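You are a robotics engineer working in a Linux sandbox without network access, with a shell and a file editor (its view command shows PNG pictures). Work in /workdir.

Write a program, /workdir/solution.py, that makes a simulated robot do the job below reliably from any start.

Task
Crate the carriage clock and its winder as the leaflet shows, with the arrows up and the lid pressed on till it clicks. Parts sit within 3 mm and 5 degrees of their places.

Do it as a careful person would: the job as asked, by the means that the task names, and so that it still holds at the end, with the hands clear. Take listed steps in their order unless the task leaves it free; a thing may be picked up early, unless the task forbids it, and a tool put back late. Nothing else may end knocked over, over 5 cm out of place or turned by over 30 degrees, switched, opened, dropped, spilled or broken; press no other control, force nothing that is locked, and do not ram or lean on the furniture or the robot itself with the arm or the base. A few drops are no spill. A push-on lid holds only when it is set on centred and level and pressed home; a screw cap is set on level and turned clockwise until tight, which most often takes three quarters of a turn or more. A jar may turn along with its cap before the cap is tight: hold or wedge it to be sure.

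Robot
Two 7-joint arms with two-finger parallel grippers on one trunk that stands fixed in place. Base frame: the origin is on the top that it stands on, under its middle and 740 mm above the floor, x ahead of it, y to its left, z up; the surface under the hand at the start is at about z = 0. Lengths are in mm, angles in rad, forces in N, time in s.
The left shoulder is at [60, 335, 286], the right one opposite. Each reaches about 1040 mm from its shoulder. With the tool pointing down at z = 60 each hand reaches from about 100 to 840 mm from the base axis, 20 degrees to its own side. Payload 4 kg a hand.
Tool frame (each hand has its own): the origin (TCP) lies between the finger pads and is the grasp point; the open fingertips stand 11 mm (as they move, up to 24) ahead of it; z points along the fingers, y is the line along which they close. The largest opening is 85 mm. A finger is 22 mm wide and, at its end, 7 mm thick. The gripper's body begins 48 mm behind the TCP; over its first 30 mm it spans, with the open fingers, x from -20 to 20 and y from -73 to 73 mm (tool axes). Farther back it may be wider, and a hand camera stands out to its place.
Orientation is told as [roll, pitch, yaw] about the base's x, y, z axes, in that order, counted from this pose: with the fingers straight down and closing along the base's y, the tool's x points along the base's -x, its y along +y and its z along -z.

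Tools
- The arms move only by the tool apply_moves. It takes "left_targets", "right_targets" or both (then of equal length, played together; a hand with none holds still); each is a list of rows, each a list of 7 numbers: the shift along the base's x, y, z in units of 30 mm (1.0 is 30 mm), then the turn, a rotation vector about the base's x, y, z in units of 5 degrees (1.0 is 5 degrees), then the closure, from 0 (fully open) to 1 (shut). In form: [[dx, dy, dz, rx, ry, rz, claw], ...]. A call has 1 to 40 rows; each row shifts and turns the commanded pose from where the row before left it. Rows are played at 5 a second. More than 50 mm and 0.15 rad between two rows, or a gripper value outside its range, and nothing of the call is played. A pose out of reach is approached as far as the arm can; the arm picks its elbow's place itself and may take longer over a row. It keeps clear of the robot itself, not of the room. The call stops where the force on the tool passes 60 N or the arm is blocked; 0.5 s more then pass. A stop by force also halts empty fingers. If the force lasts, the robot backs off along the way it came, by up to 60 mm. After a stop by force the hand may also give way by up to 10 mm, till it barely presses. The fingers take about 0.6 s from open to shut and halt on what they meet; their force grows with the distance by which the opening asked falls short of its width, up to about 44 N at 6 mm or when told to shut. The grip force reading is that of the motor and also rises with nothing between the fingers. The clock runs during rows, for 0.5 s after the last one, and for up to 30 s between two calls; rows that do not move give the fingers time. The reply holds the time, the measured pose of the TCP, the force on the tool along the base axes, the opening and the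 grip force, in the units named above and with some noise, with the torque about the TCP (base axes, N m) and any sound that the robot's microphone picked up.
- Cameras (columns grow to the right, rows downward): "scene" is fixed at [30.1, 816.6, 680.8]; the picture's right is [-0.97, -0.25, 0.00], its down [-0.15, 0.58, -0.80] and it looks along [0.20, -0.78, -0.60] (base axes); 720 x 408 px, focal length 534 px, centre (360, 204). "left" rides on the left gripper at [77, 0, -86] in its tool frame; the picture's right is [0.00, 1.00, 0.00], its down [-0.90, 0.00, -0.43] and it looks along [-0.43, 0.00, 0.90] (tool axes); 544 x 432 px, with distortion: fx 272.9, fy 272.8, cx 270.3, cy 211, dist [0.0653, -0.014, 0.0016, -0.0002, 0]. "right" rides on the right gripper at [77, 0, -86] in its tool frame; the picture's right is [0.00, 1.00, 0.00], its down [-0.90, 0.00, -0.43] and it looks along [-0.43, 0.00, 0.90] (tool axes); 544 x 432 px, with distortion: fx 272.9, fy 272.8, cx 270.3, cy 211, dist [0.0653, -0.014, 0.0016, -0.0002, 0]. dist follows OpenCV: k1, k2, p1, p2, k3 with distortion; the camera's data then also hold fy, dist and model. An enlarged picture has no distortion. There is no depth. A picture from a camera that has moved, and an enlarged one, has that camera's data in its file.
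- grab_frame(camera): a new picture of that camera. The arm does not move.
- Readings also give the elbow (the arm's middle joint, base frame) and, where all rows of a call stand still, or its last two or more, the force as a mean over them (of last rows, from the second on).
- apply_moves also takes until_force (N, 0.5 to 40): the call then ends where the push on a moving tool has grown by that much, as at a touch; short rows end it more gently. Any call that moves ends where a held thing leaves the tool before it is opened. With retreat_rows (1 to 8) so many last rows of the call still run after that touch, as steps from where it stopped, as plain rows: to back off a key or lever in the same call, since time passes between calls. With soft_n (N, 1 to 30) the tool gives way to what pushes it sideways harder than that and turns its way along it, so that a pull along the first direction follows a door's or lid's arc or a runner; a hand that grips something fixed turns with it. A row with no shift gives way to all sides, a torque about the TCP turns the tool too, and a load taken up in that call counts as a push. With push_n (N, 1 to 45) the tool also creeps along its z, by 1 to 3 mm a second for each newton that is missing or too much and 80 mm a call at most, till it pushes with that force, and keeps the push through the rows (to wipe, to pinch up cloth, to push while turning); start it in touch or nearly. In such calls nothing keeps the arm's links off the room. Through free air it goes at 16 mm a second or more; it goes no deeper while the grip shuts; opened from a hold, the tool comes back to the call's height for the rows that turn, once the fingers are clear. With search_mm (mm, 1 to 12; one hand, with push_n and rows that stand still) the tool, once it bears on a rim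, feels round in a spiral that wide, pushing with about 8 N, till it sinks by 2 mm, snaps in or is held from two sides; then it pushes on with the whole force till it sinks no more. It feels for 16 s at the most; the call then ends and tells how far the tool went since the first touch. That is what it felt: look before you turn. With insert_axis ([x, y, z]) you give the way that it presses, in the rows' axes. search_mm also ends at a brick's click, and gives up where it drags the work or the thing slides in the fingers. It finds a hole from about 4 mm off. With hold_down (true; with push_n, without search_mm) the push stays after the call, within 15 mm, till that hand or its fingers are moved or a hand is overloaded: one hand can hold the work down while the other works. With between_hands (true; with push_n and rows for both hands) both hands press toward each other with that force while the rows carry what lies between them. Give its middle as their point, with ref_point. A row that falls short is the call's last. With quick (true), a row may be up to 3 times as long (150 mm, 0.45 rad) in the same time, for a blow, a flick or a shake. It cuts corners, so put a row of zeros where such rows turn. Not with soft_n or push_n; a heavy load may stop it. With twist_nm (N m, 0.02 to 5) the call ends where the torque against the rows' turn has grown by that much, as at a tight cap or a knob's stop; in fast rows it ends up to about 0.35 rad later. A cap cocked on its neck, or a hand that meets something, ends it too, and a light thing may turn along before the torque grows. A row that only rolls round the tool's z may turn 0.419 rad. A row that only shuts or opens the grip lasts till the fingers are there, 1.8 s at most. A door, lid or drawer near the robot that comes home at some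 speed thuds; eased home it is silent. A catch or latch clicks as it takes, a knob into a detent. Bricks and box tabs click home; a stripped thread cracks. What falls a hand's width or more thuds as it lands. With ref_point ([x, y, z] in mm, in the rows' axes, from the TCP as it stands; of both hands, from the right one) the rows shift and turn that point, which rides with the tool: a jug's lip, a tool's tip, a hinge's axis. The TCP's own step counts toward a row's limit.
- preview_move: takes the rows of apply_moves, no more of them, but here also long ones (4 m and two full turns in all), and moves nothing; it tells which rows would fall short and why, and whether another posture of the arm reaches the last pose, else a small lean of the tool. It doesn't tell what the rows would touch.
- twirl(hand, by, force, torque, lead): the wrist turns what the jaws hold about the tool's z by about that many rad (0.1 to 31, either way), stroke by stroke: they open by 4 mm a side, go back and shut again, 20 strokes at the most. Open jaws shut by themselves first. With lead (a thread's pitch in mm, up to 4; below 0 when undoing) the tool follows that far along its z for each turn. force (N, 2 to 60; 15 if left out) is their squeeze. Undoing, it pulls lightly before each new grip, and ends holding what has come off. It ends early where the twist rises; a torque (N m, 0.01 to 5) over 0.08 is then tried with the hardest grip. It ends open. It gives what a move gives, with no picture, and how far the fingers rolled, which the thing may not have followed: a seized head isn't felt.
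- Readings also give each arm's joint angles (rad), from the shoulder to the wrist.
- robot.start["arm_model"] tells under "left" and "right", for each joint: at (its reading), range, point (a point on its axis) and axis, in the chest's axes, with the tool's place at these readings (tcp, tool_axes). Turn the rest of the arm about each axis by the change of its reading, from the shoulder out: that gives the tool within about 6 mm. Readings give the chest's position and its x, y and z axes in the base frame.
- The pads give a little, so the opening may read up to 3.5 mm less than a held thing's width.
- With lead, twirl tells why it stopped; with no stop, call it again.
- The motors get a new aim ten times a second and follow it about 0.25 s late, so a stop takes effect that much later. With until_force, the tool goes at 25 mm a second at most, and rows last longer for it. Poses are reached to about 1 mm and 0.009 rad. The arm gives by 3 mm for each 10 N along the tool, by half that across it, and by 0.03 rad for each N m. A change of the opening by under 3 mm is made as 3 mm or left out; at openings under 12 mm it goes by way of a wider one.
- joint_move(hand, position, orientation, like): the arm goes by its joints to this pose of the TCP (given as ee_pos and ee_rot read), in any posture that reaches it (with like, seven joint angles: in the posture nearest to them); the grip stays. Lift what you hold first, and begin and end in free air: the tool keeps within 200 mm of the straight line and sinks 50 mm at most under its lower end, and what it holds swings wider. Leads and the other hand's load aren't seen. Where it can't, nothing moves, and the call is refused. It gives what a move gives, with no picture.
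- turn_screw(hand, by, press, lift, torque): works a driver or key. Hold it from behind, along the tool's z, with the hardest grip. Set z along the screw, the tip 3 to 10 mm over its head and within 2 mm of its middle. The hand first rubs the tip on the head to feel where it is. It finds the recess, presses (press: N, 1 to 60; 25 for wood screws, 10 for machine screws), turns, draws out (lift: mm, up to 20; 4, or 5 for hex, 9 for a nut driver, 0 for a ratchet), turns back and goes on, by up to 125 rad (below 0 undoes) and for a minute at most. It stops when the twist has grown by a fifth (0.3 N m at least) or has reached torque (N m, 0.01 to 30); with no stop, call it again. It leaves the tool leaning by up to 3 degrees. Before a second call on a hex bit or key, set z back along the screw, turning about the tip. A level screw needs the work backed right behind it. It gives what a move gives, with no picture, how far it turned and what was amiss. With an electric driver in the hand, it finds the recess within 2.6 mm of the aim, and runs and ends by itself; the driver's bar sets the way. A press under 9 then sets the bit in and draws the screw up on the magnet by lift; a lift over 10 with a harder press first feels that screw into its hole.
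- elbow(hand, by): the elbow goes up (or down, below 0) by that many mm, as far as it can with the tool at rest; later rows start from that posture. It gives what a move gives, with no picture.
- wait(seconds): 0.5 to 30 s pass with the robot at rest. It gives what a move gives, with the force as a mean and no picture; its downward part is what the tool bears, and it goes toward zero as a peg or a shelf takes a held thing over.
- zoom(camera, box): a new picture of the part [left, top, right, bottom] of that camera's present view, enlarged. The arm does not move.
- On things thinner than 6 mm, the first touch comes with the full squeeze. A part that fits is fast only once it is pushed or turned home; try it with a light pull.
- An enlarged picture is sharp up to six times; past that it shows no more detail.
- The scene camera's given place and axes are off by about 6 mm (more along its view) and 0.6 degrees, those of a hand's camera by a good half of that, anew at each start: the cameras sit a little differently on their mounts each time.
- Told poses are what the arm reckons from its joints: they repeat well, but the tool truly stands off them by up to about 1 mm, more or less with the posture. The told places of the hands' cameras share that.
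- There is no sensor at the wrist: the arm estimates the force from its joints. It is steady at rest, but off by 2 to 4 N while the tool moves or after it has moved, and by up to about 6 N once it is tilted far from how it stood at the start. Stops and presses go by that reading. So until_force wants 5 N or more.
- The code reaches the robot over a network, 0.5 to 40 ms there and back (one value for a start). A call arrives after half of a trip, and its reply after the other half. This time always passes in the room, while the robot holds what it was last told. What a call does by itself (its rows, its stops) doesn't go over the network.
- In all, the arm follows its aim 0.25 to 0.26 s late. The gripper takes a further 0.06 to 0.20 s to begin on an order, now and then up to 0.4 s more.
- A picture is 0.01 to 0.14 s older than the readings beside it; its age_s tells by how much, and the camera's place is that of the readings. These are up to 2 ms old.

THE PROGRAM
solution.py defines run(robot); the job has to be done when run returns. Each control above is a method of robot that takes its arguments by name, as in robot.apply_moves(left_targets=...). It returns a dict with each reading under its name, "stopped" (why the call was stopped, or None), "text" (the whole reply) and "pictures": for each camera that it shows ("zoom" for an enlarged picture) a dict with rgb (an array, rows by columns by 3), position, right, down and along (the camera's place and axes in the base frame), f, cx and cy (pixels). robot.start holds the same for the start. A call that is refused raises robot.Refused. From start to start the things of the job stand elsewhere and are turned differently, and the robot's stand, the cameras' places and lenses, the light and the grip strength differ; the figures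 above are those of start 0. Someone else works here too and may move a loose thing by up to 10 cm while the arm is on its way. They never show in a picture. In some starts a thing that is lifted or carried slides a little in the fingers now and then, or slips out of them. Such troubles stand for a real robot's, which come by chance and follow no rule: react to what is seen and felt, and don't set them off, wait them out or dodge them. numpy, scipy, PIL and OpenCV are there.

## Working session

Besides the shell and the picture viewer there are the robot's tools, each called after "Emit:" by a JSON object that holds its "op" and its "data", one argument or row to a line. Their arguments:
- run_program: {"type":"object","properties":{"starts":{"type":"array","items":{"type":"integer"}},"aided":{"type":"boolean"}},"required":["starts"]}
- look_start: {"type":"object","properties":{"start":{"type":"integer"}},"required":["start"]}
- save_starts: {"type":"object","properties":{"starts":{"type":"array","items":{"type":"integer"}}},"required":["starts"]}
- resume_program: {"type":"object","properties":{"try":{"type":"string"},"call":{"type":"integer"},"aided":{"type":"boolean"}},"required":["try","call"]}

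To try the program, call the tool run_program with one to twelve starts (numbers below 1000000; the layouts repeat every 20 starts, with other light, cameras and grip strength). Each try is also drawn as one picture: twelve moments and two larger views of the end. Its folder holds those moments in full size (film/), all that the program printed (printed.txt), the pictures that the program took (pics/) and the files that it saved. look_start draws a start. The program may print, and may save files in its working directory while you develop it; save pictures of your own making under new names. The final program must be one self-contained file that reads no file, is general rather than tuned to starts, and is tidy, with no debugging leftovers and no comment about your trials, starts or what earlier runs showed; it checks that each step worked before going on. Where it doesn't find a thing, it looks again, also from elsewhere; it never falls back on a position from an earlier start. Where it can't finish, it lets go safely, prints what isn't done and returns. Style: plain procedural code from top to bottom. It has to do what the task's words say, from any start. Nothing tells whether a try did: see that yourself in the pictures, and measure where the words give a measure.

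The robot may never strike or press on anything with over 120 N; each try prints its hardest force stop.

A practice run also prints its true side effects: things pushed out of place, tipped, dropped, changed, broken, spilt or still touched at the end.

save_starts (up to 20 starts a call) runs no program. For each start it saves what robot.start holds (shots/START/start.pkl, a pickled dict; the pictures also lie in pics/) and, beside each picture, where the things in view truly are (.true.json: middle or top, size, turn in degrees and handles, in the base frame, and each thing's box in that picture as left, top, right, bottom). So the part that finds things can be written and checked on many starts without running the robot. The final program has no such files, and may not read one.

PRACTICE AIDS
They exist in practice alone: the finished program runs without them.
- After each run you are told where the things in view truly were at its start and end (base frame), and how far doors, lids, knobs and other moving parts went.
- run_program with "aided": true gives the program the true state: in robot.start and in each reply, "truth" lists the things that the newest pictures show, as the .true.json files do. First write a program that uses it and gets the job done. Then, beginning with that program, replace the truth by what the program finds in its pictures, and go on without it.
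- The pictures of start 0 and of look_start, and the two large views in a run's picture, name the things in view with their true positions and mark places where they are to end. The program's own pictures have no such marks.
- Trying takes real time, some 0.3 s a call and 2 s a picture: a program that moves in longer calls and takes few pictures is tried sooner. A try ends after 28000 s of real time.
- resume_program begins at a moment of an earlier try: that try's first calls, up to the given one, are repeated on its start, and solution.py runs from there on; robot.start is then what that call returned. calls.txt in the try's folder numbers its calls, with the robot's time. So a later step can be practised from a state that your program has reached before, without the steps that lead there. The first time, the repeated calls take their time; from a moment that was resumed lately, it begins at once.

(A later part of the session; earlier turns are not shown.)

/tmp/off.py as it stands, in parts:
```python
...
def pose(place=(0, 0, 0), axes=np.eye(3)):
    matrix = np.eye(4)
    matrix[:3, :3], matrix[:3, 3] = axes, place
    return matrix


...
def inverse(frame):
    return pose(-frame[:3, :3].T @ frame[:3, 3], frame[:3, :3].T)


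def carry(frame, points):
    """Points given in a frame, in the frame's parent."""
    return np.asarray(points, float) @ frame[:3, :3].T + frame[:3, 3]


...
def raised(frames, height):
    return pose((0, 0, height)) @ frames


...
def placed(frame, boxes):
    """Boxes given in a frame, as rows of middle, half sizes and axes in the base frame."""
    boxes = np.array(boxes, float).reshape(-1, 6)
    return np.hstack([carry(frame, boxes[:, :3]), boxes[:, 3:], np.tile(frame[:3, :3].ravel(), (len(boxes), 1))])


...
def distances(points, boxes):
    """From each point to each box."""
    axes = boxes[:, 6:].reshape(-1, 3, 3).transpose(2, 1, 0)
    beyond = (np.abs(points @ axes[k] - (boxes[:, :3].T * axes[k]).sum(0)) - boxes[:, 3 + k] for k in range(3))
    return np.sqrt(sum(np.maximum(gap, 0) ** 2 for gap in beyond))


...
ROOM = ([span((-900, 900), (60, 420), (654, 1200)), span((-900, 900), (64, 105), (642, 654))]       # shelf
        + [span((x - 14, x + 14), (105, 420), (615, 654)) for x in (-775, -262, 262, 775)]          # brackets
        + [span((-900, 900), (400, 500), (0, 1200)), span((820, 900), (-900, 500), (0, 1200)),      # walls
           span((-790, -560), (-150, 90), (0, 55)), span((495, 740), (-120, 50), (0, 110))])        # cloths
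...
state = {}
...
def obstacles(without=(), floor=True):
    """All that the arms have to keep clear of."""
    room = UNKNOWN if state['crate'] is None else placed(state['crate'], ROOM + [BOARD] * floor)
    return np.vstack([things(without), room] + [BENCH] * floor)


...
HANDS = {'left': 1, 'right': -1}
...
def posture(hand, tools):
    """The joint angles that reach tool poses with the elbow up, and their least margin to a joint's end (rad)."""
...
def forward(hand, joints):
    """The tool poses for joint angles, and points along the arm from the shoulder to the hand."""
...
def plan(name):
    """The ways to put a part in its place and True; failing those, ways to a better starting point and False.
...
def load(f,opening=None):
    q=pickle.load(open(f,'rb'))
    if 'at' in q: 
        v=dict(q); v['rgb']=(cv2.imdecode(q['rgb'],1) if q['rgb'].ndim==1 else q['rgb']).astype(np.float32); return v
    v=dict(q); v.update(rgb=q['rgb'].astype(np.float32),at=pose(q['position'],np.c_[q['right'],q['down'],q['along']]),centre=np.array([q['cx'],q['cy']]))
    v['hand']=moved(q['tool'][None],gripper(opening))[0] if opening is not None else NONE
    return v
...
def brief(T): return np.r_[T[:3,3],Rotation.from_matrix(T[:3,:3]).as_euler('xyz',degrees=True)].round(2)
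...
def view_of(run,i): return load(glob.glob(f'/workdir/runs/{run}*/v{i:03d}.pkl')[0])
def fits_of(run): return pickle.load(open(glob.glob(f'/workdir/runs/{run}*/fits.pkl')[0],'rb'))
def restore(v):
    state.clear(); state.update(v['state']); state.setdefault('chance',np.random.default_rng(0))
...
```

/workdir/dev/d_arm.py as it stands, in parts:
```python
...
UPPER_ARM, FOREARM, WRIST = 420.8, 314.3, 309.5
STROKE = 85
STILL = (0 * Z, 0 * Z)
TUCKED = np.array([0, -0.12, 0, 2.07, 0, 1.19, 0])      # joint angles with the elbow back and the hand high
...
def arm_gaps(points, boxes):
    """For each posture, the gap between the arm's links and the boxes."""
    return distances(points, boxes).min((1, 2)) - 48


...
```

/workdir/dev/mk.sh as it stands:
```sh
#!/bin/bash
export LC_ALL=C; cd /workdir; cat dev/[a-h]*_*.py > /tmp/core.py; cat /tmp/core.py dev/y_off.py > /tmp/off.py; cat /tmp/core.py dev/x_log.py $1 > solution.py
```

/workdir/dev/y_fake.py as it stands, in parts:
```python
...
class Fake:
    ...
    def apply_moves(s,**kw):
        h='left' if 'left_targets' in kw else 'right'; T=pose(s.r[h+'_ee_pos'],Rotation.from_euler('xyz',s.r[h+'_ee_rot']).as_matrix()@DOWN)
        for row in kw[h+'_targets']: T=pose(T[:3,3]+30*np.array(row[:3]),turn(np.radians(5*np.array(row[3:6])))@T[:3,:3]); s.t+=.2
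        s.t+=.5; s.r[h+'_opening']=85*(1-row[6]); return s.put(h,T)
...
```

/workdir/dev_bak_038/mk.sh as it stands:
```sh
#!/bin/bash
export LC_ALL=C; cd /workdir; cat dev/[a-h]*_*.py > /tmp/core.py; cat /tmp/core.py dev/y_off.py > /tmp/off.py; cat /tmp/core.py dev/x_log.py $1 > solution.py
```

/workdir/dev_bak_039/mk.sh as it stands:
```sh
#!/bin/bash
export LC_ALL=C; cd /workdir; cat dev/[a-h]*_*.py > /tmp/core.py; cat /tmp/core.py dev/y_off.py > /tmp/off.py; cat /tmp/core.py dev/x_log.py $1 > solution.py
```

```bash
cd /workdir; cat dev/x_log.py; cat /tmp/drop3.py; cat dev/odd; cat dev/lg; cat dev/vs; cat dev/y_off.py; ls runs | tail -15
```

```text
# ======== development logging
import pickle, time
np.set_printoptions(precision=2,suppress=True,linewidth=200)
LOG=open('log.txt','w',buffering=1); CL={'n':0,'t':0,'v':0,'res':[]}
def brief(T): return np.r_[T[:3,3],Rotation.from_matrix(T[:3,:3]).as_euler('xyz',degrees=True)].round(2)
def loc(T): return brief(inverse(state['crate'])@T) if state.get('crate') is not None else brief(T)
def log(*a): print(f"[{CL['n']} {CL['t']:.0f}]",*a,file=LOG)
class Spy:
    def __init__(s,r): s.r=r; s.start=r.start; s.Refused=r.Refused
    def __getattr__(s,k):
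        def f(**kw):
            CL['n']+=1
            try: r=getattr(s.r,k)(**kw)
            except s.Refused as e: log('REFUSED',k,str(e)[:200]); raise
            CL['t']=r.get('t',CL['t'])
            if k not in('zoom','grab_frame'):
                h=kw.get('hand') or ('left' if 'left_targets' in kw else 'right')
                extra=[l[:150] for l in r['text'].split('\n') if l and not l.startswith(('left_','right_','chest','t:','left joints','right joints','stops so far','Played','played','Pictures','pictures'))]
                p=np.array(r[h+'_ee_pos']); p=carry(inverse(state['crate']),p) if state.get('crate') is not None else p
                log('   ',k[:5],h[0],p.round(1),'F',r[h+'_contact_force'],'o',r[h+'_opening'],{a:b for a,b in kw.items() if a in('until_force','push_n')} or '','STOP'*bool(r['stopped']),extra or '')
            return r
        return f
def wrap(name,show):
    f=globals()[name]
    def g(*a,**k):
        t=time.process_time(); r=f(*a,**k); m=show(r,*a,**k)
        if m is not None: log(name,m,f'{time.process_time()-t:.1f}s' if time.process_time()-t>1 else '')
        return r
    globals()[name]=g
def _look(v,robot,hand,points=None):
    CL['v']+=1; v['id']=CL['v']
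    q=dict(v,rgb=cv2.imencode('.jpg',v['rgb'].astype(np.uint8),[1,96,cv2.IMWRITE_JPEG_SAMPLING_FACTOR,cv2.IMWRITE_JPEG_SAMPLING_FACTOR_444])[1].ravel(),who=hand,state={k:({a:b for a,b in x.items() if a!='lens'} if k in HANDS else x) for k,x in state.items()})
    pickle.dump(q,open(f"v{CL['v']:03d}.pkl",'wb'))
wrap('look',_look)
FITS=[]
def _fit(r,views,shape,frame,spread,blockers,pivot=None,roam=True):
    import sys
    who=sys._getframe(2).f_code.co_name
    if who=='refit': who=sys._getframe(4).f_code.co_name
    if who in('search','<listcomp>','calibrate') or who=='right_way_round' and (r[1]<.45 or shape['size'][2]>5): return None
    FITS.append(dict(who=who,views=[v.get('id') for v in views],shape={k:shape[k] for k in('size','solids','edges')},frame=frame,spread=spread,blockers=blockers.astype(np.float32),pivot=pivot,result=r))
    if sys._getframe(2).f_code.co_name=='refit': CL['tries']=CL.get('tries',[])+[(len(FITS)-1,round(float(r[1]),2),r[2],r[0])]; CL['who']=who; CL['from']=frame; return None
    return f"#{len(FITS)-1} {who} v{[v.get('id') for v in views]} sup {r[1]:.2f} n {r[2]} d {np.round(apart(frame,r[0]),2)} {loc(r[0])}"
wrap('fit',_fit)
def _refit(r,views,name,*a,**k):
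    T=CL.pop('tries'); P=state['parts'][name]; k=[t for t in T if t[3] is P] or T
    return f"#{k[0][0]} {CL['who']} v{[v.get('id') for v in views]} {'' if r else 'UNSEEN '}sup {[t[1] for t in T]} n {k[0][2]} d {np.round(apart(CL['from'],P),1)} {loc(P).round(1)}"
wrap('refit',_refit)
wrap('search',lambda r,views,shape,b:f"{shape['size']} v{[v.get('id') for v in views]} {r[1]:.2f} {loc(r[0])}")
wrap('calibrate',lambda r,robot,hand:f"{hand} {r}")
wrap('plan',lambda r,name:f"{name} n {len(r[0])} final {r[1]} "+(f"{r[0][0][0]} w {r[0][0][2]} o {r[0][0][3]} slant {slant(state['parts'][name]@r[0][0][1]):.0f}/{slant(r[0][0][4]@r[0][0][1]):.0f} goal {loc(r[0][0][4])}" if r[0] else ''))
wrap('travel',lambda r,*a:None if r else 'FAILED')
wrap('lower',lambda r,robot,hand,h,*a:f"to {h:.1f} F {state[hand]['force']} o {state[hand]['opening']} part {loc(state[hand]['at']@state[hand]['grip']).round(1)}")
for _n in ('inspect','pick','slides_in','drops_on','clicks_home','pressed_down'): wrap(_n,lambda r,*a,**k:f"-> {r}")
def _mp(r,robot,name,skip):
    CL['res'].append(name.replace('foam ','').replace(' panel','').replace('post ','p')+':'+r[0]); return f"{name} ==> {r}"
wrap('move_part',_mp)
_run=run
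def run(robot):
    try: _run(Spy(robot))
    finally:
        pickle.dump(FITS,open('fits.pkl','wb')); print(' '.join(CL['res']),'t',round(CL['t']),'pics',CL['v'],'cpu',round(time.process_time()))


DROP={'winder':2}; ONLY=('foam bed','winder')
_br=bring
def bring(robot,hand,frame):
    arm=state[hand]; name=arm['load']
    if DROP.get(name,0)>0 and np.linalg.norm((frame-state['crate'])[:2,3])<150:
        DROP[name]-=1; rng=np.random.default_rng(int(robot.start['pictures']['scene']['rgb'].sum())+DROP[name])
        P=state['parts'][name]; mid=P.copy(); w=rng.uniform(0.05,0.45); mid[:3,3]=(1-w)*P[:3,3]+w*frame[:3,3]
        for up in (15,35,60,90):
            if travel(robot,hand,raised(mid,up)@inverse(arm['grip'])): break
        c=arm['closure']; o=max(0.,1-(arm['width']+7)/85); d=unit((frame-mid)[:3,3]*(1,1,0))*rng.uniform(2,7)/30; z=[d[0],d[1],0.02,0,0,0]
        log('DROP',name,loc(state['parts'][name]))
        note(robot.apply_moves(**{hand+'_targets':[z+[c],z+[o],z+[o],z+[o]]}))
        note(robot.apply_moves(**{hand+'_targets':[[0]*6+[c]]}))
        CL['res'].append('!'); see_load(robot,hand); return False
    return _br(robot,hand,frame)
_install=install
def install(robot,name):
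    if name not in ONLY: return True
    if not _install(robot,name): CL['res'].append('GAVEUP-'+name)
    return True
#!/bin/bash
# unusual events of runs
for r in /workdir/runs/$1*; do echo "$(basename $r) $(tail -1 $r/printed.txt)"; grep -h "STOP\|REFUSED\|FAILED\|UNSEEN\|heard\|-> False\|==> \(again\|stuck\)" $r/log.txt | grep -v "o 0.0 {'until_force': 8} STOP\|'push_n': 25} *\['heard: snap" | sed 's/  */ /g; s/the commanded pose.*//' | cut -c1-150 | head -${2:-12}; done
#!/bin/bash
# lg RUN [from-regex] [lines] [all]
f=$(ls -d /workdir/runs/$1*/log.txt | head -1)
if [ -n "$4" ]; then cat $f; else grep -v "^\[[0-9 ]*\]     \(joint\|apply\).* o [0-9.]* *\({[^}]*}\)\? *$" $f; fi | sed -n "/${2:-.}/,\$p" | sed 's/  */ /g; s/\[ /[/g; s/ \]/]/g; s/\. / /g' | cut -c1-190 | head -${3:-60}
#!/usr/bin/env python3
# vs RUN cols id id ... (fK = fit K first view)
import sys
exec(open('/tmp/off.py').read())
run,cols=sys.argv[1],int(sys.argv[2]); ims=[]
for a in sys.argv[3:]:
    if a[0]=='f': ims+=showfit(run,int(a[1:]),1,slice(0,1))
    elif a[0]=='F': ims+=showfit(run,int(a[1:]),1)
    else: ims.append(np.clip(view_of(run,int(a))['rgb'],0,255).astype(np.uint8))
sheet(ims,cols)
# offline helpers
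import pickle,glob,json,time,sys
from PIL import Image
np.set_printoptions(precision=2,suppress=True,linewidth=170)
NONE=np.zeros((0,15))
def load(f,opening=None):
    q=pickle.load(open(f,'rb'))
    if 'at' in q: 
        v=dict(q); v['rgb']=(cv2.imdecode(q['rgb'],1) if q['rgb'].ndim==1 else q['rgb']).astype(np.float32); return v
    v=dict(q); v.update(rgb=q['rgb'].astype(np.float32),at=pose(q['position'],np.c_[q['right'],q['down'],q['along']]),centre=np.array([q['cx'],q['cy']]))
    v['hand']=moved(q['tool'][None],gripper(opening))[0] if opening is not None else NONE
    return v
def draw(v,items,zoom=2,blockers=NONE,gain=1.):
    im=cv2.resize(np.clip(v['rgb']*gain,0,255).astype(np.uint8),None,fx=zoom,fy=zoom,interpolation=cv2.INTER_CUBIC)
    for sh,fr,col in items:
        p,_=seen_edges(v,sh,fr,np.vstack([blockers,v['hand']]))
        for u in project(v,p)[0]: cv2.circle(im,tuple(int(round(c*8)) for c in (u+.5)*zoom-.5),10,col,-1,cv2.LINE_AA,3)
    return im
def sheet(ims,cols,out='/tmp/m1.png'):
    h=max(i.shape[0] for i in ims); w=max(i.shape[1] for i in ims); M=np.zeros((h*((len(ims)+cols-1)//cols),w*cols,3),np.uint8)
    for k,i in enumerate(ims): M[k//cols*h:k//cols*h+i.shape[0],k%cols*w:k%cols*w+i.shape[1]]=i
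    Image.fromarray(M).save(out)
def brief(T): return np.r_[T[:3,3],Rotation.from_matrix(T[:3,:3]).as_euler('xyz',degrees=True)].round(2)
def truths(s):
    T=[]
    for c in ('scene','left','right'): T+=json.load(open(f'/workdir/shots/{s%20}/pics/000_{c}.true.json'))['things']
    return {t['name']:t for t in T}
def view_of(run,i): return load(glob.glob(f'/workdir/runs/{run}*/v{i:03d}.pkl')[0])
def fits_of(run): return pickle.load(open(glob.glob(f'/workdir/runs/{run}*/fits.pkl')[0],'rb'))
def restore(v):
    state.clear(); state.update(v['state']); state.setdefault('chance',np.random.default_rng(0))
def showfit(run,k,zoom=1,which=None):
    f=fits_of(run)[k]; sh=f['shape']
    return [draw(view_of(run,i),[(sh,f['result'][0],(255,0,255))],zoom,f['blockers']) for i in f['views'][which or slice(None)]]
def prof(v,frame,a,b,w=(0,0,0),thr=4,res=0.05):
    from scipy.ndimage import gaussian_filter1d as g
    from scipy.signal import find_peaks
    a=np.array(a,float);b=np.array(b,float);L=np.linalg.norm(b-a);s=np.arange(0,L,res); acc=0
    for k in np.linspace(-1,1,15):
        u=project(v,carry(frame,a+np.outer(s/L,b-a)+k*np.array(w)))[0]
        acc=acc+cv2.remap(v['rgb'],u[None].astype(np.float32),None,cv2.INTER_CUBIC)[0]/15
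    d=g(acc,0.12/res,axis=0,order=1)/res; m=np.linalg.norm(d,axis=1)
    pk,_=find_peaks(m,height=thr,prominence=thr); i=np.argmax(abs(b-a))
    return [(round(float((a+(b-a)*s[k]/L)[i]),2),int(np.sign(d[k].sum())*m[k])) for k in pk]
def ortho(v,frame,o,u,w,U,W,res=8,gain=1.,tick=5):
    a,b=np.meshgrid(np.arange(U[0],U[1],1/res),np.arange(W[1],W[0],-1/res))
    P=np.array(o,float)+a[...,None]*np.array(u)+b[...,None]*np.array(w)
    im=np.clip(gain*cv2.remap(v['rgb'],project(v,carry(frame,P))[0].astype(np.float32),None,cv2.INTER_CUBIC),0,255).astype(np.uint8)
    for x in range(int(np.ceil(U[0]/tick))*tick,int(U[1]),tick):
        for y in range(int(np.ceil(W[0]/tick))*tick,int(W[1]),tick):
            cv2.circle(im,(int((x-U[0])*res),int((W[1]-y)*res)),2 if x%(2*tick)==0 and y%(2*tick)==0 else 1,(0,255,255) if x*y else (255,0,0),-1)
    return im
041_start149
041_start151
041_start152
041_start156
041_start157
041_start158
041_start159
042_start160
042_start161
042_start164
042_start165
042_start168
042_start170
042_start172
042_start175
```

```bash
cd /workdir; dev/odd 042_start160 30; grep -n "STOP" runs/042_start160/log.txt | cut -c1-400; cat runs/042_start160/printed.txt; ls runs/042_start160 | head -30
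```

```text
042_start160 bed:p ! winder:l winder:s winder:l winder:a winder:s winder:l winder:a winder:s winder:a winder:s GAVEUP-winder t 315 pics 59 cpu 15
[89 129] refit #14 inspect v[26, 27] UNSEEN sup [0.05, 0.11, 0.08, 0.12] n 229 d [0. 0.] [-263.4 -68.9 39.2 -1. 0.5 0.1] 
[89 129] inspect -> False 
[97 148] joint l [ 38.7 6.1 167.1] F [0.8, 0.1, 0.7] o 46.0 STOP ['the left upper arm leant on something, up to 42 N', 'stopped (left hand): the arm w
[97 148] travel FAILED 
[97 148] move_part winder ==> stuck 
[98 149] joint l [ 37.4 2.2 162.8] F [1.4, -1.5, -1.6] o 46.0 STOP ['the left upper arm leant on something, up to 61 N', 'hardest press of base, trunk
[98 149] travel FAILED 
[115 188] refit #23 see_part v[35] UNSEEN sup [0.6, 0.61, 0.64, 0.72] n 108 d [0. 0.] [-261.4 -49.1 16.8 87.2 5.9 136.8] 
[127 218] move_part winder ==> again 
[127 218] move_part winder ==> stuck 
[139 248] refit #41 see_part v[47] UNSEEN sup [0.66, 0.65, 0.65, 0.72] n 108 d [0. 0.] [-260.7 -49.7 17.1 87.4 6.4 136.4] 
[151 277] move_part winder ==> again 
[151 277] move_part winder ==> stuck 
[163 307] move_part winder ==> again 
[163 307] move_part winder ==> stuck 
111:[97 148]     joint l [ 38.7   6.1 167.1] F [0.8, 0.1, 0.7] o 46.0  STOP ['the left upper arm leant on something, up to 42 N', 'stopped (left hand): the arm was blocked (upper arm on something outside); the commanded pose is now the measured one']
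114:[98 149]     joint l [ 37.4   2.2 162.8] F [1.4, -1.5, -1.6] o 46.0  STOP ['the left upper arm leant on something, up to 61 N', 'hardest press of base, trunk or arm so far: 57 N', 'stopped (left hand): the arm was blocked (upper arm on something outside); the commanded pose is now the measured one']
The clock is crated and the lid is on.
bed:p ! winder:l winder:s winder:l winder:a winder:s winder:l winder:a winder:s winder:a winder:s GAVEUP-winder t 315 pics 59 cpu 15
calls.txt
film
film.png
fits.pkl
log.txt
pics
printed.txt
solution.py
v001.pkl
v002.pkl
v003.pkl
v004.pkl
v005.pkl
v006.pkl
v007.pkl
v008.pkl
v009.pkl
v010.pkl
v011.pkl
v012.pkl
v013.pkl
v014.pkl
v015.pkl
v016.pkl
v017.pkl
v018.pkl
v019.pkl
v020.pkl
v021.pkl
v022.pkl
```

```bash
cd /workdir; sed -n 100,120p runs/042_start160/log.txt | cut -c1-260; sed -n 94,101p runs/042_start160/calls.txt | cut -c1-700; cat > /tmp/q.py <<'E'
exec(open('/tmp/off.py').read())
for i in (29,30,31):
    v=view_of('042_start160',i); restore(v); print(i,v['who'],brief(state['crate']),state['left']['joints'],state['right']['joints'])
E
python3 /tmp/q.py
```

```text
[88 129]     joint l [-243.2  -78.3  176. ] F [-1.7, -0.4, 0.3] o 31.9   
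[89 129] refit #14 inspect v[26, 27] UNSEEN sup [0.05, 0.11, 0.08, 0.12] n 229 d [0. 0.] [-263.4  -68.9   39.2   -1.     0.5    0.1] 
[89 129] inspect -> False 
[90 130]     joint l [-240.7  -72.6  176.5] F [-0.8, -2.0, -0.6] o 31.9   
[92 135]     joint l [-285.5  -64.3  176.8] F [-0.3, 0.9, 0.4] o 31.9   
[93 135] search (24, 7, 50) v[28, 29] 0.48 [-262.14  -48.56   18.61   87.68    3.54  134.27] 
[93 135] inspect -> True 
[93 135] plan winder n 2 final True left w 24 o 46.0 slant 43/46 goal [47.  0. 89.  0.  0.  0.] 
[94 137]     apply l [-285.3  -64.5  176.7] F [-0.3, 0.9, 0.4] o 46.0   
[95 141]     joint l [-175.4   11.5  237.3] F [0.7, 1.2, 1.3] o 46.0   
[96 145]     joint l [-10.6 -71.  191. ] F [2.0, 0.1, -0.7] o 46.0   
[97 148]     joint l [ 38.7   6.1 167.1] F [0.8, 0.1, 0.7] o 46.0  STOP ['the left upper arm leant on something, up to 42 N', 'stopped (left hand): the arm was blocked (upper arm on something outside); the commanded pose is now the measured one']
[97 148] travel FAILED 
[97 148] move_part winder ==> stuck 
[98 149]     joint l [ 37.4   2.2 162.8] F [1.4, -1.5, -1.6] o 46.0  STOP ['the left upper arm leant on something, up to 61 N', 'hardest press of base, trunk or arm so far: 57 N', 'stopped (left hand): the arm was blocked (upper arm on something outside); the 
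[98 149] travel FAILED 
[99 154]     joint l [-147.1   17.3  197.4] F [1.7, -1.0, 0.2] o 46.0   ['the left upper arm leant on something, up to 37 N', 'hardest press of base, trunk or arm so far: 57 N']
[100 159]     joint l [-236.3  -33.7  133.2] F [0.7, 0.3, -0.5] o 46.0   ['hardest press of base, trunk or arm so far: 57 N']
[102 163]     joint l [-221.8  -35.   131.9] F [-1.2, -0.3, -0.5] o 46.0   ['hardest press of base, trunk or arm so far: 57 N']
[103 163] refit #19 inspect v[30, 31] sup [0.67, 0.83, 0.79, 0.82] n 223 d [2.  3.5] [-261.4  -49.1   16.8   87.2    5.9  136.8] 
[103 163] inspect -> True 
94 136.8 s apply_moves
95 140.8 s joint_move
96 144.7 s joint_move
97 147.6 s joint_move
98 148.8 s joint_move
99 154.0 s joint_move
100 159.2 s joint_move
101 159.2 s zoom
29 left [285.9   30.68   0.     0.     0.   -89.88] [-0.69  0.08  0.04  2.46 -0.46  1.01 -0.52] [-1.15 -0.12  0.04  2.07  0.01  1.19  0.54]
30 left [285.9   30.68   0.     0.     0.   -89.88] [ 0.07  0.19  0.06  2.39 -0.29  0.76 -0.56] [-1.15 -0.12  0.05  2.07  0.01  1.19  0.54]
31 left [285.9   30.68   0.     0.     0.   -89.88] [ 0.86  0.37 -0.03  2.28  0.41  0.95  0.36] [-1.15 -0.12  0.05  2.07  0.01  1.19  0.54]
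```

```bash
cd /workdir; cat > /tmp/q.py <<'E'
exec(open('/tmp/off.py').read())
v=view_of('042_start160',30); restore(v)
C=state['crate']
f=fits_of('042_start160')
state['parts']['winder']=C@pose((-262.14,-48.56,18.61),Rotation.from_euler('xyz',(87.68,3.54,134.27),degrees=True).as_matrix())
state['left']['joints']=np.array([0.86,0.37,-0.03,2.28,0.41,0.95,0.36])
o,fin=plan('winder')
for hand,g,w,op,goal in o:
    T=raised(goal,38)@g
    j,m=posture(hand,T[None]); print(hand,brief(inverse(C)@T),j,m)
    tools,pts=forward(hand,j); print(pts[0]); print(carry(inverse(C),pts[0]))
    print(distances(pts,obstacles(['winder'])).min(2))
E
python3 /tmp/q.py; ls runs/042_start160/film | head -20
```

```text
left [  47.     23.34  153.84 -168.    -45.    -90.  ] [[ 0.55  0.81  0.    1.48 -0.57  1.48  2.75]] [0.3]
[[190.65 250.62 430.56]
 [234.2  224.16 478.75]
 [277.75 197.71 526.93]
 [321.3  171.25 575.12]
 [354.96 150.8  540.58]
 [388.63 130.35 506.05]
 [422.29 109.89 471.51]
 [455.95  89.44 436.98]
 [489.61  68.99 402.44]
 [523.27  48.54 367.9 ]
 [491.01  38.77 335.63]
 [458.76  29.   303.35]
 [426.5   19.22 271.07]]
[[-220.15  -94.77  430.56]
 [-193.6   -51.28  478.75]
 [-167.05   -7.79  526.93]
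 [-140.49   35.71  575.12]
 [-119.97   69.32  540.58]
 [ -99.44  102.94  506.05]
 [ -78.92  136.56  471.51]
 [ -58.4   170.17  436.98]
 [ -37.87  203.79  402.44]
 [ -17.35  237.4   367.9 ]
 [  -7.65  205.13  335.63]
 [   2.06  172.85  303.35]
 [  11.76  140.57  271.07]]
[[126.56 196.27 135.62  72.62 101.42 135.95 173.38 215.13 173.83 125.32 127.53 140.86 154.57]]
right [  47.     23.34  153.84 -168.    -45.    -90.  ] [[ 0.69  0.92  0.    1.23 -0.28  1.75  2.61]] [0.29]
[[ 189.85 -223.9   413.08]
 [ 233.13 -188.53  455.44]
 [ 276.41 -153.17  497.8 ]
 [ 319.7  -117.8   540.17]
 [ 353.63  -90.07  511.46]
 [ 387.55  -62.35  482.75]
 [ 421.48  -34.63  454.04]
 [ 455.41   -6.9   425.33]
 [ 489.34   20.82  396.61]
 [ 523.27   48.54  367.9 ]
 [ 491.01   38.77  335.63]
 [ 458.76   29.    303.35]
 [ 426.5    19.22  271.07]]
[[254.37 -96.61 413.08]
 [219.09 -53.25 455.44]
 [183.82  -9.89 497.8 ]
 [148.55  33.47 540.17]
 [120.9   67.46 511.46]
 [ 93.25 101.45 482.75]
 [ 65.6  135.44 454.04]
 [ 37.95 169.43 425.33]
 [ 10.3  203.42 396.61]
 [-17.35 237.4  367.9 ]
 [ -7.65 205.13 335.63]
 [  2.06 172.85 303.35]
 [ 11.76 140.57 271.07]]
[[124.16 194.22 162.02 106.31 130.54 159.25 190.41 211.58 168.31 125.32 127.53 140.86 154.57]]
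00_0s.png
01_19s.png
02_39s.png
03_66s.png
04_82s.png
05_102s.png
06_129s.png
07_154s.png
08_183s.png
09_226s.png
10_273s.png
11_315s.png
```

View /workdir/runs/042_start160/film/07_154s.png

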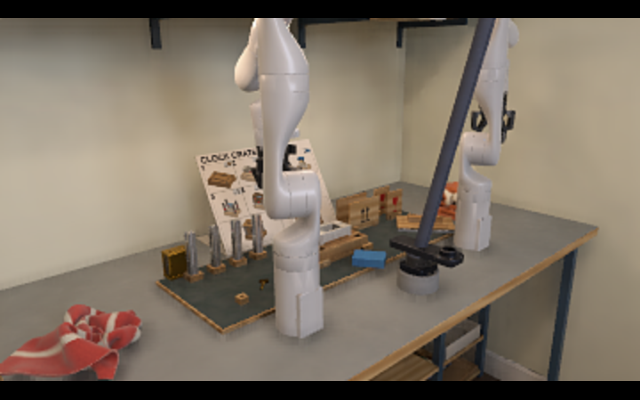

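```bash
cd /workdir; cat > /tmp/q2.py <<'E'
exec(open('/tmp/off.py').read())
import re,os
# least gap of the elbow to the room in all logged views
res=[]
for r in sorted(glob.glob('/workdir/runs/04[12]*')+glob.glob('/workdir/runs/039*')):
    best=None
    for f in sorted(glob.glob(r+'/v*.pkl')):
        q=pickle.load(open(f,'rb')); s=q['state']
        if s['crate'] is None: continue
        room=placed(s['crate'],ROOM[:6])
        for h in HANDS:
            pts=forward(h,s[h]['joints'][None])[1]
            d=distances(pts,room)[0]
            k=np.unravel_index(d.argmin(),d.shape)
            e=(round(float(d.min()),1),h,k[0],k[1],carry(inverse(s['crate']),pts[0,k[0]]).round(),s[h]['joints'],os.path.basename(f))
            if best is None or e[0]<best[0]: best=e
    print(os.path.basename(r),*best)
E
python3 /tmp/q2.py
```

```text
039_start120 44.4 left 8 1 [-26.  54. 599.] [ 0.76  0.35 -0.03  1.55  0.01  1.25  0.78] v099.pkl
039_start121 46.5 right 8 1 [ 31.  43. 600.] [ 0.21  0.2  -0.04  1.75 -0.01  1.19 -1.81] v099.pkl
039_start123 46.3 left 8 1 [-42.  53. 597.] [ 0.69  0.41  0.04  1.46 -0.02  1.29 -2.23] v122.pkl
039_start124 46.1 left 8 1 [-16.  50. 598.] [ 0.61  0.36 -0.02  1.52  0.01  1.26  0.94] v103.pkl
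039_start125 43.0 left 8 1 [-27.  56. 600.] [ 0.74  0.35 -0.05  1.54  0.02  1.25  0.78] v116.pkl
039_start130 44.5 left 8 1 [ -9.  46. 601.] [ 0.41  0.25 -0.01  1.68  0.    1.22  1.15] v106.pkl
039_start133 49.7 left 8 1 [-26.  54. 593.] [ 0.75  0.52 -0.04  1.28  0.02  1.34  0.78] v101.pkl
039_start134 48.5 left 8 1 [-28.  53. 595.] [ 0.76  0.51 -0.03  1.29  0.01  1.33  0.78] v113.pkl
039_start135 46.6 right 8 1 [ 13.  38. 603.] [-0.04  0.17 -0.04  1.78  0.01  1.19 -1.57] v099.pkl
039_start137 46.0 left 8 1 [-13.  49. 598.] [ 0.6   0.37 -0.05  1.51  0.03  1.26  0.92] v098.pkl
041_start142 51.2 right 8 1 [ 51.  57. 591.] [ 0.84  0.58  0.02  1.17 -0.02  1.4  -2.38] v119.pkl
041_start143 47.2 left 8 1 [-43.  49. 597.] [ 0.69  0.4   0.03  1.47 -0.01  1.27 -2.23] v123.pkl
041_start146 43.1 left 8 1 [-40.  47. 602.] [ 0.54  0.17  0.01  1.78 -0.01  1.19 -2.1 ] v113.pkl
041_start147 49.1 left 8 1 [-21.  53. 594.] [ 0.77  0.52 -0.04  1.27  0.03  1.36  0.77] v108.pkl
041_start148 45.1 left 8 1 [-23.  50. 599.] [ 0.58  0.36 -0.05  1.53  0.02  1.25  0.94] v098.pkl
041_start149 43.0 left 8 1 [-10.  47. 603.] [ 0.59  0.21 -0.02  1.73  0.02  1.21  0.95] v098.pkl
041_start151 45.7 left 8 1 [-13.  46. 600.] [ 0.53  0.3   0.01  1.61 -0.    1.23  1.05] v100.pkl
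041_start152 49.0 left 8 1 [-25.  53. 594.] [ 0.77  0.51 -0.03  1.29  0.02  1.35  0.78] v105.pkl
041_start156 49.6 left 8 1 [-26.  55. 593.] [ 0.76  0.52 -0.03  1.28  0.01  1.35  0.78] v098.pkl
041_start157 47.1 left 8 1 [-13.  47. 598.] [ 0.62  0.37 -0.02  1.52  0.02  1.26  0.93] v102.pkl
041_start158 45.9 left 8 1 [ -7.  45. 600.] [ 0.41  0.25 -0.    1.68  0.    1.21  1.16] v118.pkl
041_start159 43.5 left 8 1 [-27.  56. 599.] [ 0.74  0.35 -0.05  1.55  0.01  1.25  0.78] v099.pkl
042_start160 59.7 left 9 1 [-498.   15.  608.] [-0.56  0.03  0.13  1.86 -0.27  1.49  2.32] v005.pkl
042_start161 100.0 left 5 1 [-497.  -16.  582.] [ 0.18  0.48 -0.05  1.92 -0.65  1.05  2.29] v009.pkl
042_start164 96.2 left 6 1 [-217.   14.  560.] [ 0.11  0.43 -0.    1.9  -0.06  1.33 -0.09] v024.pkl
042_start165 58.7 right 9 1 [-84.  21. 602.] [ 1.07  0.49 -0.    1.26 -0.18  1.09  0.56] v005.pkl
042_start168 102.4 left 6 1 [-243.    3.  560.] [ 0.02  0.41 -0.01  1.96 -0.01  1.3  -0.02] v024.pkl
042_start170 99.6 left 6 1 [-187.   14.  556.] [-0.14  0.44 -0.02  1.91  0.07  1.31  0.09] v032.pkl
042_start172 73.4 right 5 1 [142.  17. 585.] [ 0.52  0.61 -0.01  1.4  -0.24  1.39  2.43] v004.pkl
042_start175 101.3 right 5 1 [-134.  -16.  580.] [ 0.51  0.54  0.02  1.73 -0.26  1.35 -0.38] v026.pkl
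```

```bash
cd /workdir; cat > solution.py <<'E'
import pickle
def run(robot):
    s=robot.start
    for k in s:
        if k.startswith('left') : print(k,s[k])
    print(s['text'])
    r=robot.grab_frame(camera='scene')
E
```

```text
(no output)
```

Emit:
{"op": "resume_program", "data": {
  "try": "042_start160",
  "call": 97,
  "aided": true
}}

```text
start 160: the program ran to its end; ended at 148 s after 1 calls; force stops 0; side effects: none; picture: runs/043_start160/film.png
truly, at the start (base frame, mm): foam bed middle [290.0, 240.0, 29.0], turned -90.0 degrees; carriage clock middle [430.0, 413.0, 50.0], turned 91.0 degrees; clock winder middle [200.0, 375.0, 43.0], turned -90.0 degrees; foam cap middle [152.0, 8.0, 26.0], turned 36.0 degrees; corner post middle [385.0, 200.0, 78.0], turned -90.0 degrees; corner post middle [385.0, 265.0, 78.0], turned -90.0 degrees; corner post middle [385.0, 330.0, 78.0], turned -90.0 degrees; corner post middle [385.0, 395.0, 78.0], turned -90.0 degrees; long panel middle [400.0, -180.0, 61.0], turned -90.0 degrees; short panel middle [400.0, -325.0, 61.0], turned -90.0 degrees; long panel middle [345.0, -180.0, 61.0], turned -90.0 degrees; short panel middle [345.0, -325.0, 61.0], turned -90.0 degrees; crate lid middle [225.0, -333.0, 31.0], turned -139.0 degrees; crate base middle [285.0, 30.0, 37.0], turned -90.0 degrees; crate job board middle [285.0, 30.0, 15.0], turned -90.0 degrees; crate leaflet middle [561.0, 32.0, 133.0], turned -92.0 degrees
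truly, at the end (base frame, mm): foam bed middle [285.0, 30.0, 69.0], turned -90.0 degrees; carriage clock middle [430.0, 413.0, 50.0], turned 91.0 degrees; clock winder middle [236.0, 292.0, 17.0], turned -134.0 degrees; foam cap middle [152.0, 8.0, 26.0], turned 36.0 degrees; corner post middle [385.0, 200.0, 78.0], turned -90.0 degrees; corner post middle [385.0, 265.0, 78.0], turned -90.0 degrees; corner post middle [385.0, 330.0, 78.0], turned -90.0 degrees; corner post middle [385.0, 395.0, 78.0], turned -90.0 degrees; long panel middle [400.0, -180.0, 61.0], turned -90.0 degrees; short panel middle [400.0, -325.0, 61.0], turned -90.0 degrees; long panel middle [345.0, -180.0, 61.0], turned -90.0 degrees; short panel middle [345.0, -325.0, 61.0], turned -90.0 degrees; crate lid middle [225.0, -333.0, 31.0], turned -139.0 degrees; crate base middle [285.0, 30.0, 37.0], turned -90.0 degrees; crate job board middle [285.0, 30.0, 15.0], turned -90.0 degrees; orange t-shirt middle [271.0, -571.0, 32.0], its own corners (two of the hem, then the upper outer ends) [[186.0, -585.0, 2.0], [263.0, -567.0, 1.0], [319.0, -669.0, 1.0], [214.0, -497.0, 1.0]], the middle of its top edge [361.0, -599.0, 2.0], 20% lying open
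left_ee_pos [292.3, -7.8, 167.2]
left_ee_rot [-0.019, 0.789, 0.346]
left_contact_force [0.8, 0.1, 0.7]
left_wrist_torque [0.1, 0.43, 0.25]
left_opening 46.0
left_finger_force 0.0
left_joint angles [0.496, 0.726, -0.058, 1.602, -0.572, 1.388, 2.517]
left_elbow [308.1, 201.9, 600.9]
t: 147.6
left_ee_pos: [292.3, -7.8, 167.2]
left_ee_rot: [-0.019, 0.789, 0.346]
left_contact_force: [0.8, 0.1, 0.7]
left_wrist_torque: [0.1, 0.43, 0.25]
left_opening: 46.0
left_finger_force: 0.0
left_joint angles: [0.496, 0.726, -0.058, 1.602, -0.572, 1.388, 2.517]
left_elbow: [308.1, 201.9, 600.9]
right_ee_pos: [147.8, -555.6, 278.1]
right_ee_rot: [0.0, 0.0, 2.482]
right_contact_force: [0.1, 0.0, -1.1]
right_wrist_torque: [-0.12, 0.13, 0.0]
right_opening: 66.4
right_finger_force: 0.1
right_joint angles: [-1.154, -0.12, 0.047, 2.07, 0.005, 1.192, 0.538]
right_elbow: [35.0, -285.9, 704.1]
the left upper arm leant on something, up to 42 N
chest position: [0.1, -0.0, 285.8]
chest axes: [[1.0, 0.0, -0.0002], [0.0, 1.0, -0.0001], [0.0002, 0.0001, 1.0]]
stops so far: 1
stopped (left hand): the arm was blocked (upper arm on something outside); the commanded pose is now the measured one
```

```bash
cd /workdir; grep -n "v\[98" runs/041_start149/log.txt | cut -c1-200; cat > /tmp/q2.py <<'E'
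exec(open('/tmp/off.py').read())
import re,os
for r in sorted(glob.glob('/workdir/runs/041*')+glob.glob('/workdir/runs/039*')):
    best={}
    for f in sorted(glob.glob(r+'/v*.pkl')):
        q=pickle.load(open(f,'rb')); s=q['state']
        if s['crate'] is None: continue
        room=placed(s['crate'],ROOM[:6])
        for h in HANDS:
            pts=forward(h,s[h]['joints'][None])[1]
            d=distances(pts,room)[0].min(1)
            for k in (3,9):
                if k not in best or d[k]<best[k][0]: best[k]=(round(float(d[k]),1),os.path.basename(f))
    print(os.path.basename(r),best,brief(s['crate']))
E
python3 /tmp/q2.py
```

```text
342:[297 393] refit #104 see_load v[98, 99] sup [1.0] n 151 d [0.1 0.1] [  0.7  86.9 214.2   0.    0.3   0.8] 
039_start120 {3: (85.9, 'v028.pkl'), 9: (59.8, 'v100.pkl')} [285.06  28.83   0.     0.     0.   -89.92]
039_start121 {3: (147.2, 'v030.pkl'), 9: (61.1, 'v100.pkl')} [ 335.74 -220.28    0.      0.      0.    -90.09]
039_start123 {3: (71.9, 'v031.pkl'), 9: (60.0, 'v123.pkl')} [334.32  29.68   0.     0.     0.   -90.08]
039_start124 {3: (103.7, 'v030.pkl'), 9: (60.0, 'v103.pkl')} [334.3   80.47   0.     0.     0.   -89.82]
039_start125 {3: (89.8, 'v031.pkl'), 9: (54.6, 'v005.pkl')} [284.79  28.97   0.     0.     0.   -90.19]
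039_start130 {3: (133.7, 'v004.pkl'), 9: (59.1, 'v107.pkl')} [334.72 179.53   0.     0.     0.   -90.05]
039_start133 {3: (122.4, 'v016.pkl'), 9: (60.4, 'v101.pkl')} [335.11 -20.18   0.     0.     0.   -90.06]
039_start134 {3: (70.9, 'v032.pkl'), 9: (59.0, 'v114.pkl')} [334.66 -20.26   0.     0.     0.   -89.9 ]
039_start135 {3: (134.1, 'v029.pkl'), 9: (55.4, 'v005.pkl')} [ 335.42 -319.39    0.      0.      0.    -89.82]
039_start137 {3: (98.5, 'v147.pkl'), 9: (59.5, 'v099.pkl')} [334.76  79.84   0.     0.     0.   -90.04]
041_start142 {3: (117.1, 'v028.pkl'), 9: (59.9, 'v119.pkl')} [334.65  80.06   0.     0.     0.   -89.96]
041_start143 {3: (71.1, 'v032.pkl'), 9: (60.0, 'v123.pkl')} [334.34  30.08   0.     0.     0.   -89.87]
041_start146 {3: (104.0, 'v159.pkl'), 9: (59.4, 'v113.pkl')} [285.06 129.95   0.     0.     0.   -90.03]
041_start147 {3: (120.8, 'v004.pkl'), 9: (59.4, 'v109.pkl')} [334.03 -20.17   0.     0.     0.   -90.09]
041_start148 {3: (154.6, 'v110.pkl'), 9: (58.9, 'v099.pkl')} [333.83  78.58   0.     0.     0.   -90.19]
041_start149 {3: (109.1, 'v004.pkl'), 9: (58.4, 'v099.pkl')} [285.73 131.86   0.     0.     0.   -90.57]
041_start151 {3: (78.3, 'v031.pkl'), 9: (59.7, 'v100.pkl')} [335.38 130.73   0.     0.     0.   -90.06]
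041_start152 {3: (81.1, 'v009.pkl'), 9: (59.4, 'v106.pkl')} [334.68 -19.27   0.     0.     0.   -89.97]
041_start156 {3: (79.2, 'v008.pkl'), 9: (60.5, 'v098.pkl')} [334.47 -20.49   0.     0.     0.   -90.01]
041_start157 {3: (133.8, 'v004.pkl'), 9: (60.3, 'v102.pkl')} [335.12  80.59   0.     0.     0.   -89.94]
041_start158 {3: (123.6, 'v035.pkl'), 9: (60.6, 'v119.pkl')} [334.81 180.88   0.     0.     0.   -90.14]
041_start159 {3: (76.4, 'v030.pkl'), 9: (59.2, 'v099.pkl')} [284.45  29.88   0.     0.     0.   -89.97]
```

```bash
cd /workdir; cat > solution.py <<'E'
def run(robot):
    s=robot.start
    c=None
    for k in range(14):
        r=robot.apply_moves(left_targets=[[1.5/30,0,1.5/30,0,0,0,1.0]])
        l=[x for x in r['text'].split('\n') if 'leant' in x or 'stopped' in x]
        print(k,r['left_ee_pos'],r['left_joint angles'],l)
        if l: break
E
```

```text
(no output)
```

Emit:
{"op": "resume_program", "data": {
  "try": "041_start149",
  "call": 295
}}

```text
start 149: the program ran to its end; ended at 399 s after 8 calls; force stops 0; side effects: crate side1 is still touched; picture: runs/044_start149/film.png
truly, at the start (base frame, mm): foam bed middle [269.0, 308.0, 29.0], turned -4.0 degrees; carriage clock middle [311.0, 415.0, 50.0], turned 90.0 degrees; clock winder middle [200.0, 475.0, 43.0], turned -90.0 degrees; foam cap middle [132.0, 84.0, 26.0], turned -104.0 degrees; corner post middle [385.0, 300.0, 78.0], turned -90.0 degrees; corner post middle [385.0, 365.0, 78.0], turned -90.0 degrees; corner post middle [385.0, 430.0, 78.0], turned -90.0 degrees; corner post middle [385.0, 495.0, 78.0], turned -90.0 degrees; long panel middle [400.0, -80.0, 61.0], turned -90.0 degrees; short panel middle [400.0, -225.0, 61.0],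 turned -90.0 degrees; long panel middle [345.0, -80.0, 61.0], turned -90.0 degrees; short panel middle [345.0, -225.0, 61.0], turned -90.0 degrees; crate lid middle [135.0, -178.0, 31.0], turned 20.0 degrees; crate base middle [285.0, 130.0, 37.0], turned -90.0 degrees; crate leaflet middle [562.0, 140.0, 133.0], turned -91.0 degrees; crate job board middle [285.0, 130.0, 15.0], turned -90.0 degrees
truly, at the end (base frame, mm): foam bed middle [285.0, 131.0, 69.0], turned -90.0 degrees; carriage clock middle [286.0, 131.0, 100.0], turned -90.0 degrees; clock winder middle [285.0, 83.0, 89.0], turned -90.0 degrees; foam cap middle [285.0, 131.0, 135.0], turned -90.0 degrees; corner post middle [328.0, 58.0, 90.0], turned -90.0 degrees; corner post middle [328.0, 202.0, 90.0], turned -89.0 degrees; corner post middle [242.0, 58.0, 90.0], turned -90.0 degrees; corner post middle [242.0, 202.0, 90.0], turned -180.0 degrees; long panel middle [400.0, -80.0, 61.0], turned -90.0 degrees; short panel middle [400.0, -225.0, 61.0], turned -90.0 degrees; long panel middle [384.0, 129.0, 225.0], turned -90.0 degrees; short panel middle [345.0, -225.0, 61.0], turned -90.0 degrees; crate lid middle [135.0, -178.0, 31.0], turned 20.0 degrees; crate leaflet middle [562.0, 140.0, 133.0], turned -91.0 degrees; crate base middle [285.0, 130.0, 37.0], turned -90.0 degrees; orange t-shirt middle [271.0, -470.0, 32.0], its own corners (two of the hem, then the upper outer ends) [[186.0, -485.0, 2.0], [263.0, -467.0, 1.0], [319.0, -569.0, 1.0], [214.0, -397.0, 1.0]], the middle of its top edge [361.0, -498.0, 2.0], 20% lying open
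0 [374.9, 117.4, 274.4] [0.588, 0.213, -0.017, 1.726, 0.019, 1.21, 0.956] []
1 [376.0, 116.5, 276.4] [0.588, 0.215, -0.017, 1.717, 0.021, 1.216, 0.958] []
2 [377.6, 116.9, 277.7] [0.586, 0.215, -0.017, 1.712, 0.019, 1.22, 0.96] []
3 [379.0, 117.2, 278.9] [0.583, 0.216, -0.017, 1.705, 0.019, 1.225, 0.963] []
4 [379.7, 117.5, 280.8] [0.583, 0.216, -0.016, 1.7, 0.019, 1.232, 0.965] []
5 [381.6, 117.3, 282.1] [0.581, 0.22, -0.016, 1.691, 0.019, 1.237, 0.969] []
6 [384.2, 117.8, 283.7] [0.578, 0.222, -0.014, 1.682, 0.019, 1.243, 0.974] []
7 [384.0, 116.9, 284.5] [0.578, 0.223, -0.016, 1.679, 0.019, 1.25, 0.974] ['the left forearm leant on something, up to 14 N']
```

```bash
cd /workdir; cp -r dev dev_bak_044; python3 - <<'E'
import re
p='dev/d_arm.py'; s=open(p).read()
s=s.replace("""STROKE = 85
""","""GIRTHS = np.array([48] * 3 + [64] + [48] * 9)           # the arm's radius at points along it; most at the elbow
STROKE = 85
""")
s=s.replace("return distances(points, boxes).min((1, 2)) - 48","return (distances(points, boxes).min(2) - GIRTHS).min(1)")
open(p,'w').write(s)
E
bash dev/mk.sh; for r in 160 164 165 172; do echo == $r; dev/lg 042_start$r "DROP" 40 | grep -v "joint\|apply" | head -16; done
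```

```text
== 160
[81 121] DROP winder [-288.61 -74.3 108.32 -0.84 0.63 0.02]
[85 125] move_part winder ==> lost 
[89 129] refit #14 inspect v[26, 27] UNSEEN sup [0.05, 0.11, 0.08, 0.12] n 229 d [0 0.] [-263.4 -68.9 39.2 -1 0.5 0.1] 
[89 129] inspect -> False 
[93 135] search (24, 7, 50) v[28, 29] 0.48 [-262.14 -48.56 18.61 87.68 3.54 134.27] 
[93 135] inspect -> True 
[93 135] plan winder n 2 final True left w 24 o 46.0 slant 43/46 goal [47 0 89 0 0 0.] 
[97 148] travel FAILED 
[97 148] move_part winder ==> stuck 
[98 149] travel FAILED 
[103 163] refit #19 inspect v[30, 31] sup [0.67, 0.83, 0.79, 0.82] n 223 d [2 3.5] [-261.4 -49.1 16.8 87.2 5.9 136.8] 
[103 163] inspect -> True 
[103 163] plan winder n 1 final True right w 24 o 46.0 slant 42/46 goal [47 0 89 0 0 0.] 
[112 179] fit #22 see_site v[32, 33, 34] sup 0.97 n 223 d [2.25 0.57] [0.69 -2.03 -0.69 0.02 -0.22 -0.52] 
[115 188] refit #23 see_part v[35] UNSEEN sup [0.6, 0.61, 0.64, 0.72] n 108 d [0 0.] [-261.4 -49.1 16.8 87.2 5.9 136.8] 
[115 188] move_part winder ==> lost 
== 164
[72 103] DROP winder [-224.41 -59.45 115.04 -0.84 0.95 0.14]
[76 107] move_part winder ==> lost 
[80 112] refit #14 inspect v[24, 25] UNSEEN sup [0.07, 0.42, 0.49, 0.68] n 233 d [0 0.] [-200 -54.3 39.2 -0.8 0.9 0.2] 
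[80 112] inspect -> False 
[84 118] search (24, 7, 50) v[26, 27] 0.53 [-218.05 -58 40.26 0.05 -5.04 1.64] 
[84 118] inspect -> True 
[84 118] plan winder n 40 final True right w 24 o 46.0 slant 5/0 goal [47 0 89 0 0 0.] 
[91 129] fit #18 see_site v[28, 29, 30] sup 0.94 n 220 d [1.33 0.28] [0.26 1.15 -0.61 0.27 -0.07 0.01] 
[93 133] refit #20 see_part v[31] sup [0.44, 0.99] n 94 d [2.4 4.9] [-215.9 -57.7 39.3 0.8 -0.5 0.1] 
[99 138] refit #21 see_part v[32] sup [0.99] n 113 d [0.4 0.4] [-216.1 -57.4 39.1 0.8 -0.1 0.] 
[103 144] refit #22 see_load v[33] sup [0.95] n 105 d [0.8 1.4] [-217.3 -58.8 83.8 0.6 1.2 -0.4] 
[103 144] pick -> True 
[104 145] DROP winder [-130.27 -38.83 112.75 0.6 1.22 -0.36]
[108 150] move_part winder ==> lost 
[113 157] refit #23 inspect v[34, 35] UNSEEN sup [0.08, 0.15, 0.29, 0.27] n 225 d [0 0.] [-120 -36.2 39.3 0.6 1.2 -0.4] 
[113 157] inspect -> False 
== 165
[83 138] DROP winder [-292.97 -73.09 107.31 -0.54 -0.55 -0.16]
[87 142] move_part winder ==> lost 
[91 146] refit #15 inspect v[28, 29] UNSEEN sup [0.04, 0.06, 0.17, 0.2] n 227 d [0 0.] [-271.9 -68.8 39.2 -0.5 -0.6 -0.2] 
[91 146] inspect -> False 
[95 152] search (24, 7, 50) v[30, 31] 0.56 [-275.64 -43.55 17.91 87.35 -7.55 153.02] 
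[95 152] inspect -> True 
[95 152] plan winder n 1 final False right w 24 o 46.0 slant 28/30 goal [-280 -100 17.5 90 0 134.96] 
[103 173] refit #22 see_part v[32] sup [0.75, 0.76, 0.78, 0.98] n 62 d [4 3.8] [-275.9 -44.9 14.2 86.7 -4.4 155.] 
[107 177] refit #23 see_part v[33] UNSEEN sup [0.0, 0.0, 0.0, 0.0] n 96 d [0 0.] [-275.9 -44.9 14.2 86.7 -4.4 155.] 
[108 178] pick -> False 
[108 178] move_part winder ==> lost 
[118 195] refit #27 inspect v[34, 35] UNSEEN sup [0.0, 0.0, 0.0, 0.05] n 232 d [0 0.] [-275.9 -44.9 14.2 86.7 -4.4 155.] 
[118 195] inspect -> False 
[126 212] search (24, 7, 50) v[36, 37] 0.21 [-240.17 25.05 18.02 88.34 3.45 151.54] 
[126 212] inspect -> False 
[128 214] search (24, 7, 50) v[38] 0.43 [-240.9 24.2 20.76 81.52 -0.53 148.04] 
== 172
[73 123] DROP winder [-309.39 -75.9 107.98 -0.33 0.01 -0.2]
[77 127] move_part winder ==> lost 
[81 138] refit #15 inspect v[24, 25] UNSEEN sup [0.08, 0.11, 0.24, 0.29] n 232 d [0 0.] [-294.7 -72.4 39 -0.3 -0 -0.2] 
[81 138] inspect -> False 
[87 150] search (24, 7, 50) v[26, 27] 0.51 [-298.39 -44.31 18.61 90.2 7.45 151.17] 
[87 150] inspect -> True 
[87 150] plan winder n 12 final False right w 24 o 46.0 slant 7/0 goal [-320 -0 17.5 90 0 89.77] 
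[94 165] refit #19 see_part v[28] sup [0.87, 0.8, 0.72] n 122 d [0.8 0.1] [-298.3 -44.2 17.9 90.3 7.5 151.1] 
[100 170] refit #22 see_part v[29] UNSEEN sup [0.0, 0.0, 0.0, 0.0] n 122 d [0 0.] [-298.3 -44.2 17.9 90.3 7.5 151.1] 
[101 171] pick -> False 
[101 171] move_part winder ==> lost 
[105 182] refit #26 inspect v[30, 31] UNSEEN sup [0.0, 0.0, 0.01, 0.16] n 198 d [0 0.] [-298.3 -44.2 17.9 90.3 7.5 151.1] 
[105 182] inspect -> False 
[109 193] search (24, 7, 50) v[32, 33] 0.36 [-381.72 -24.29 19.06 87.98 5.78 -150.56] 
[109 193] inspect -> True 
[109 193] plan winder n 0 final False 
```

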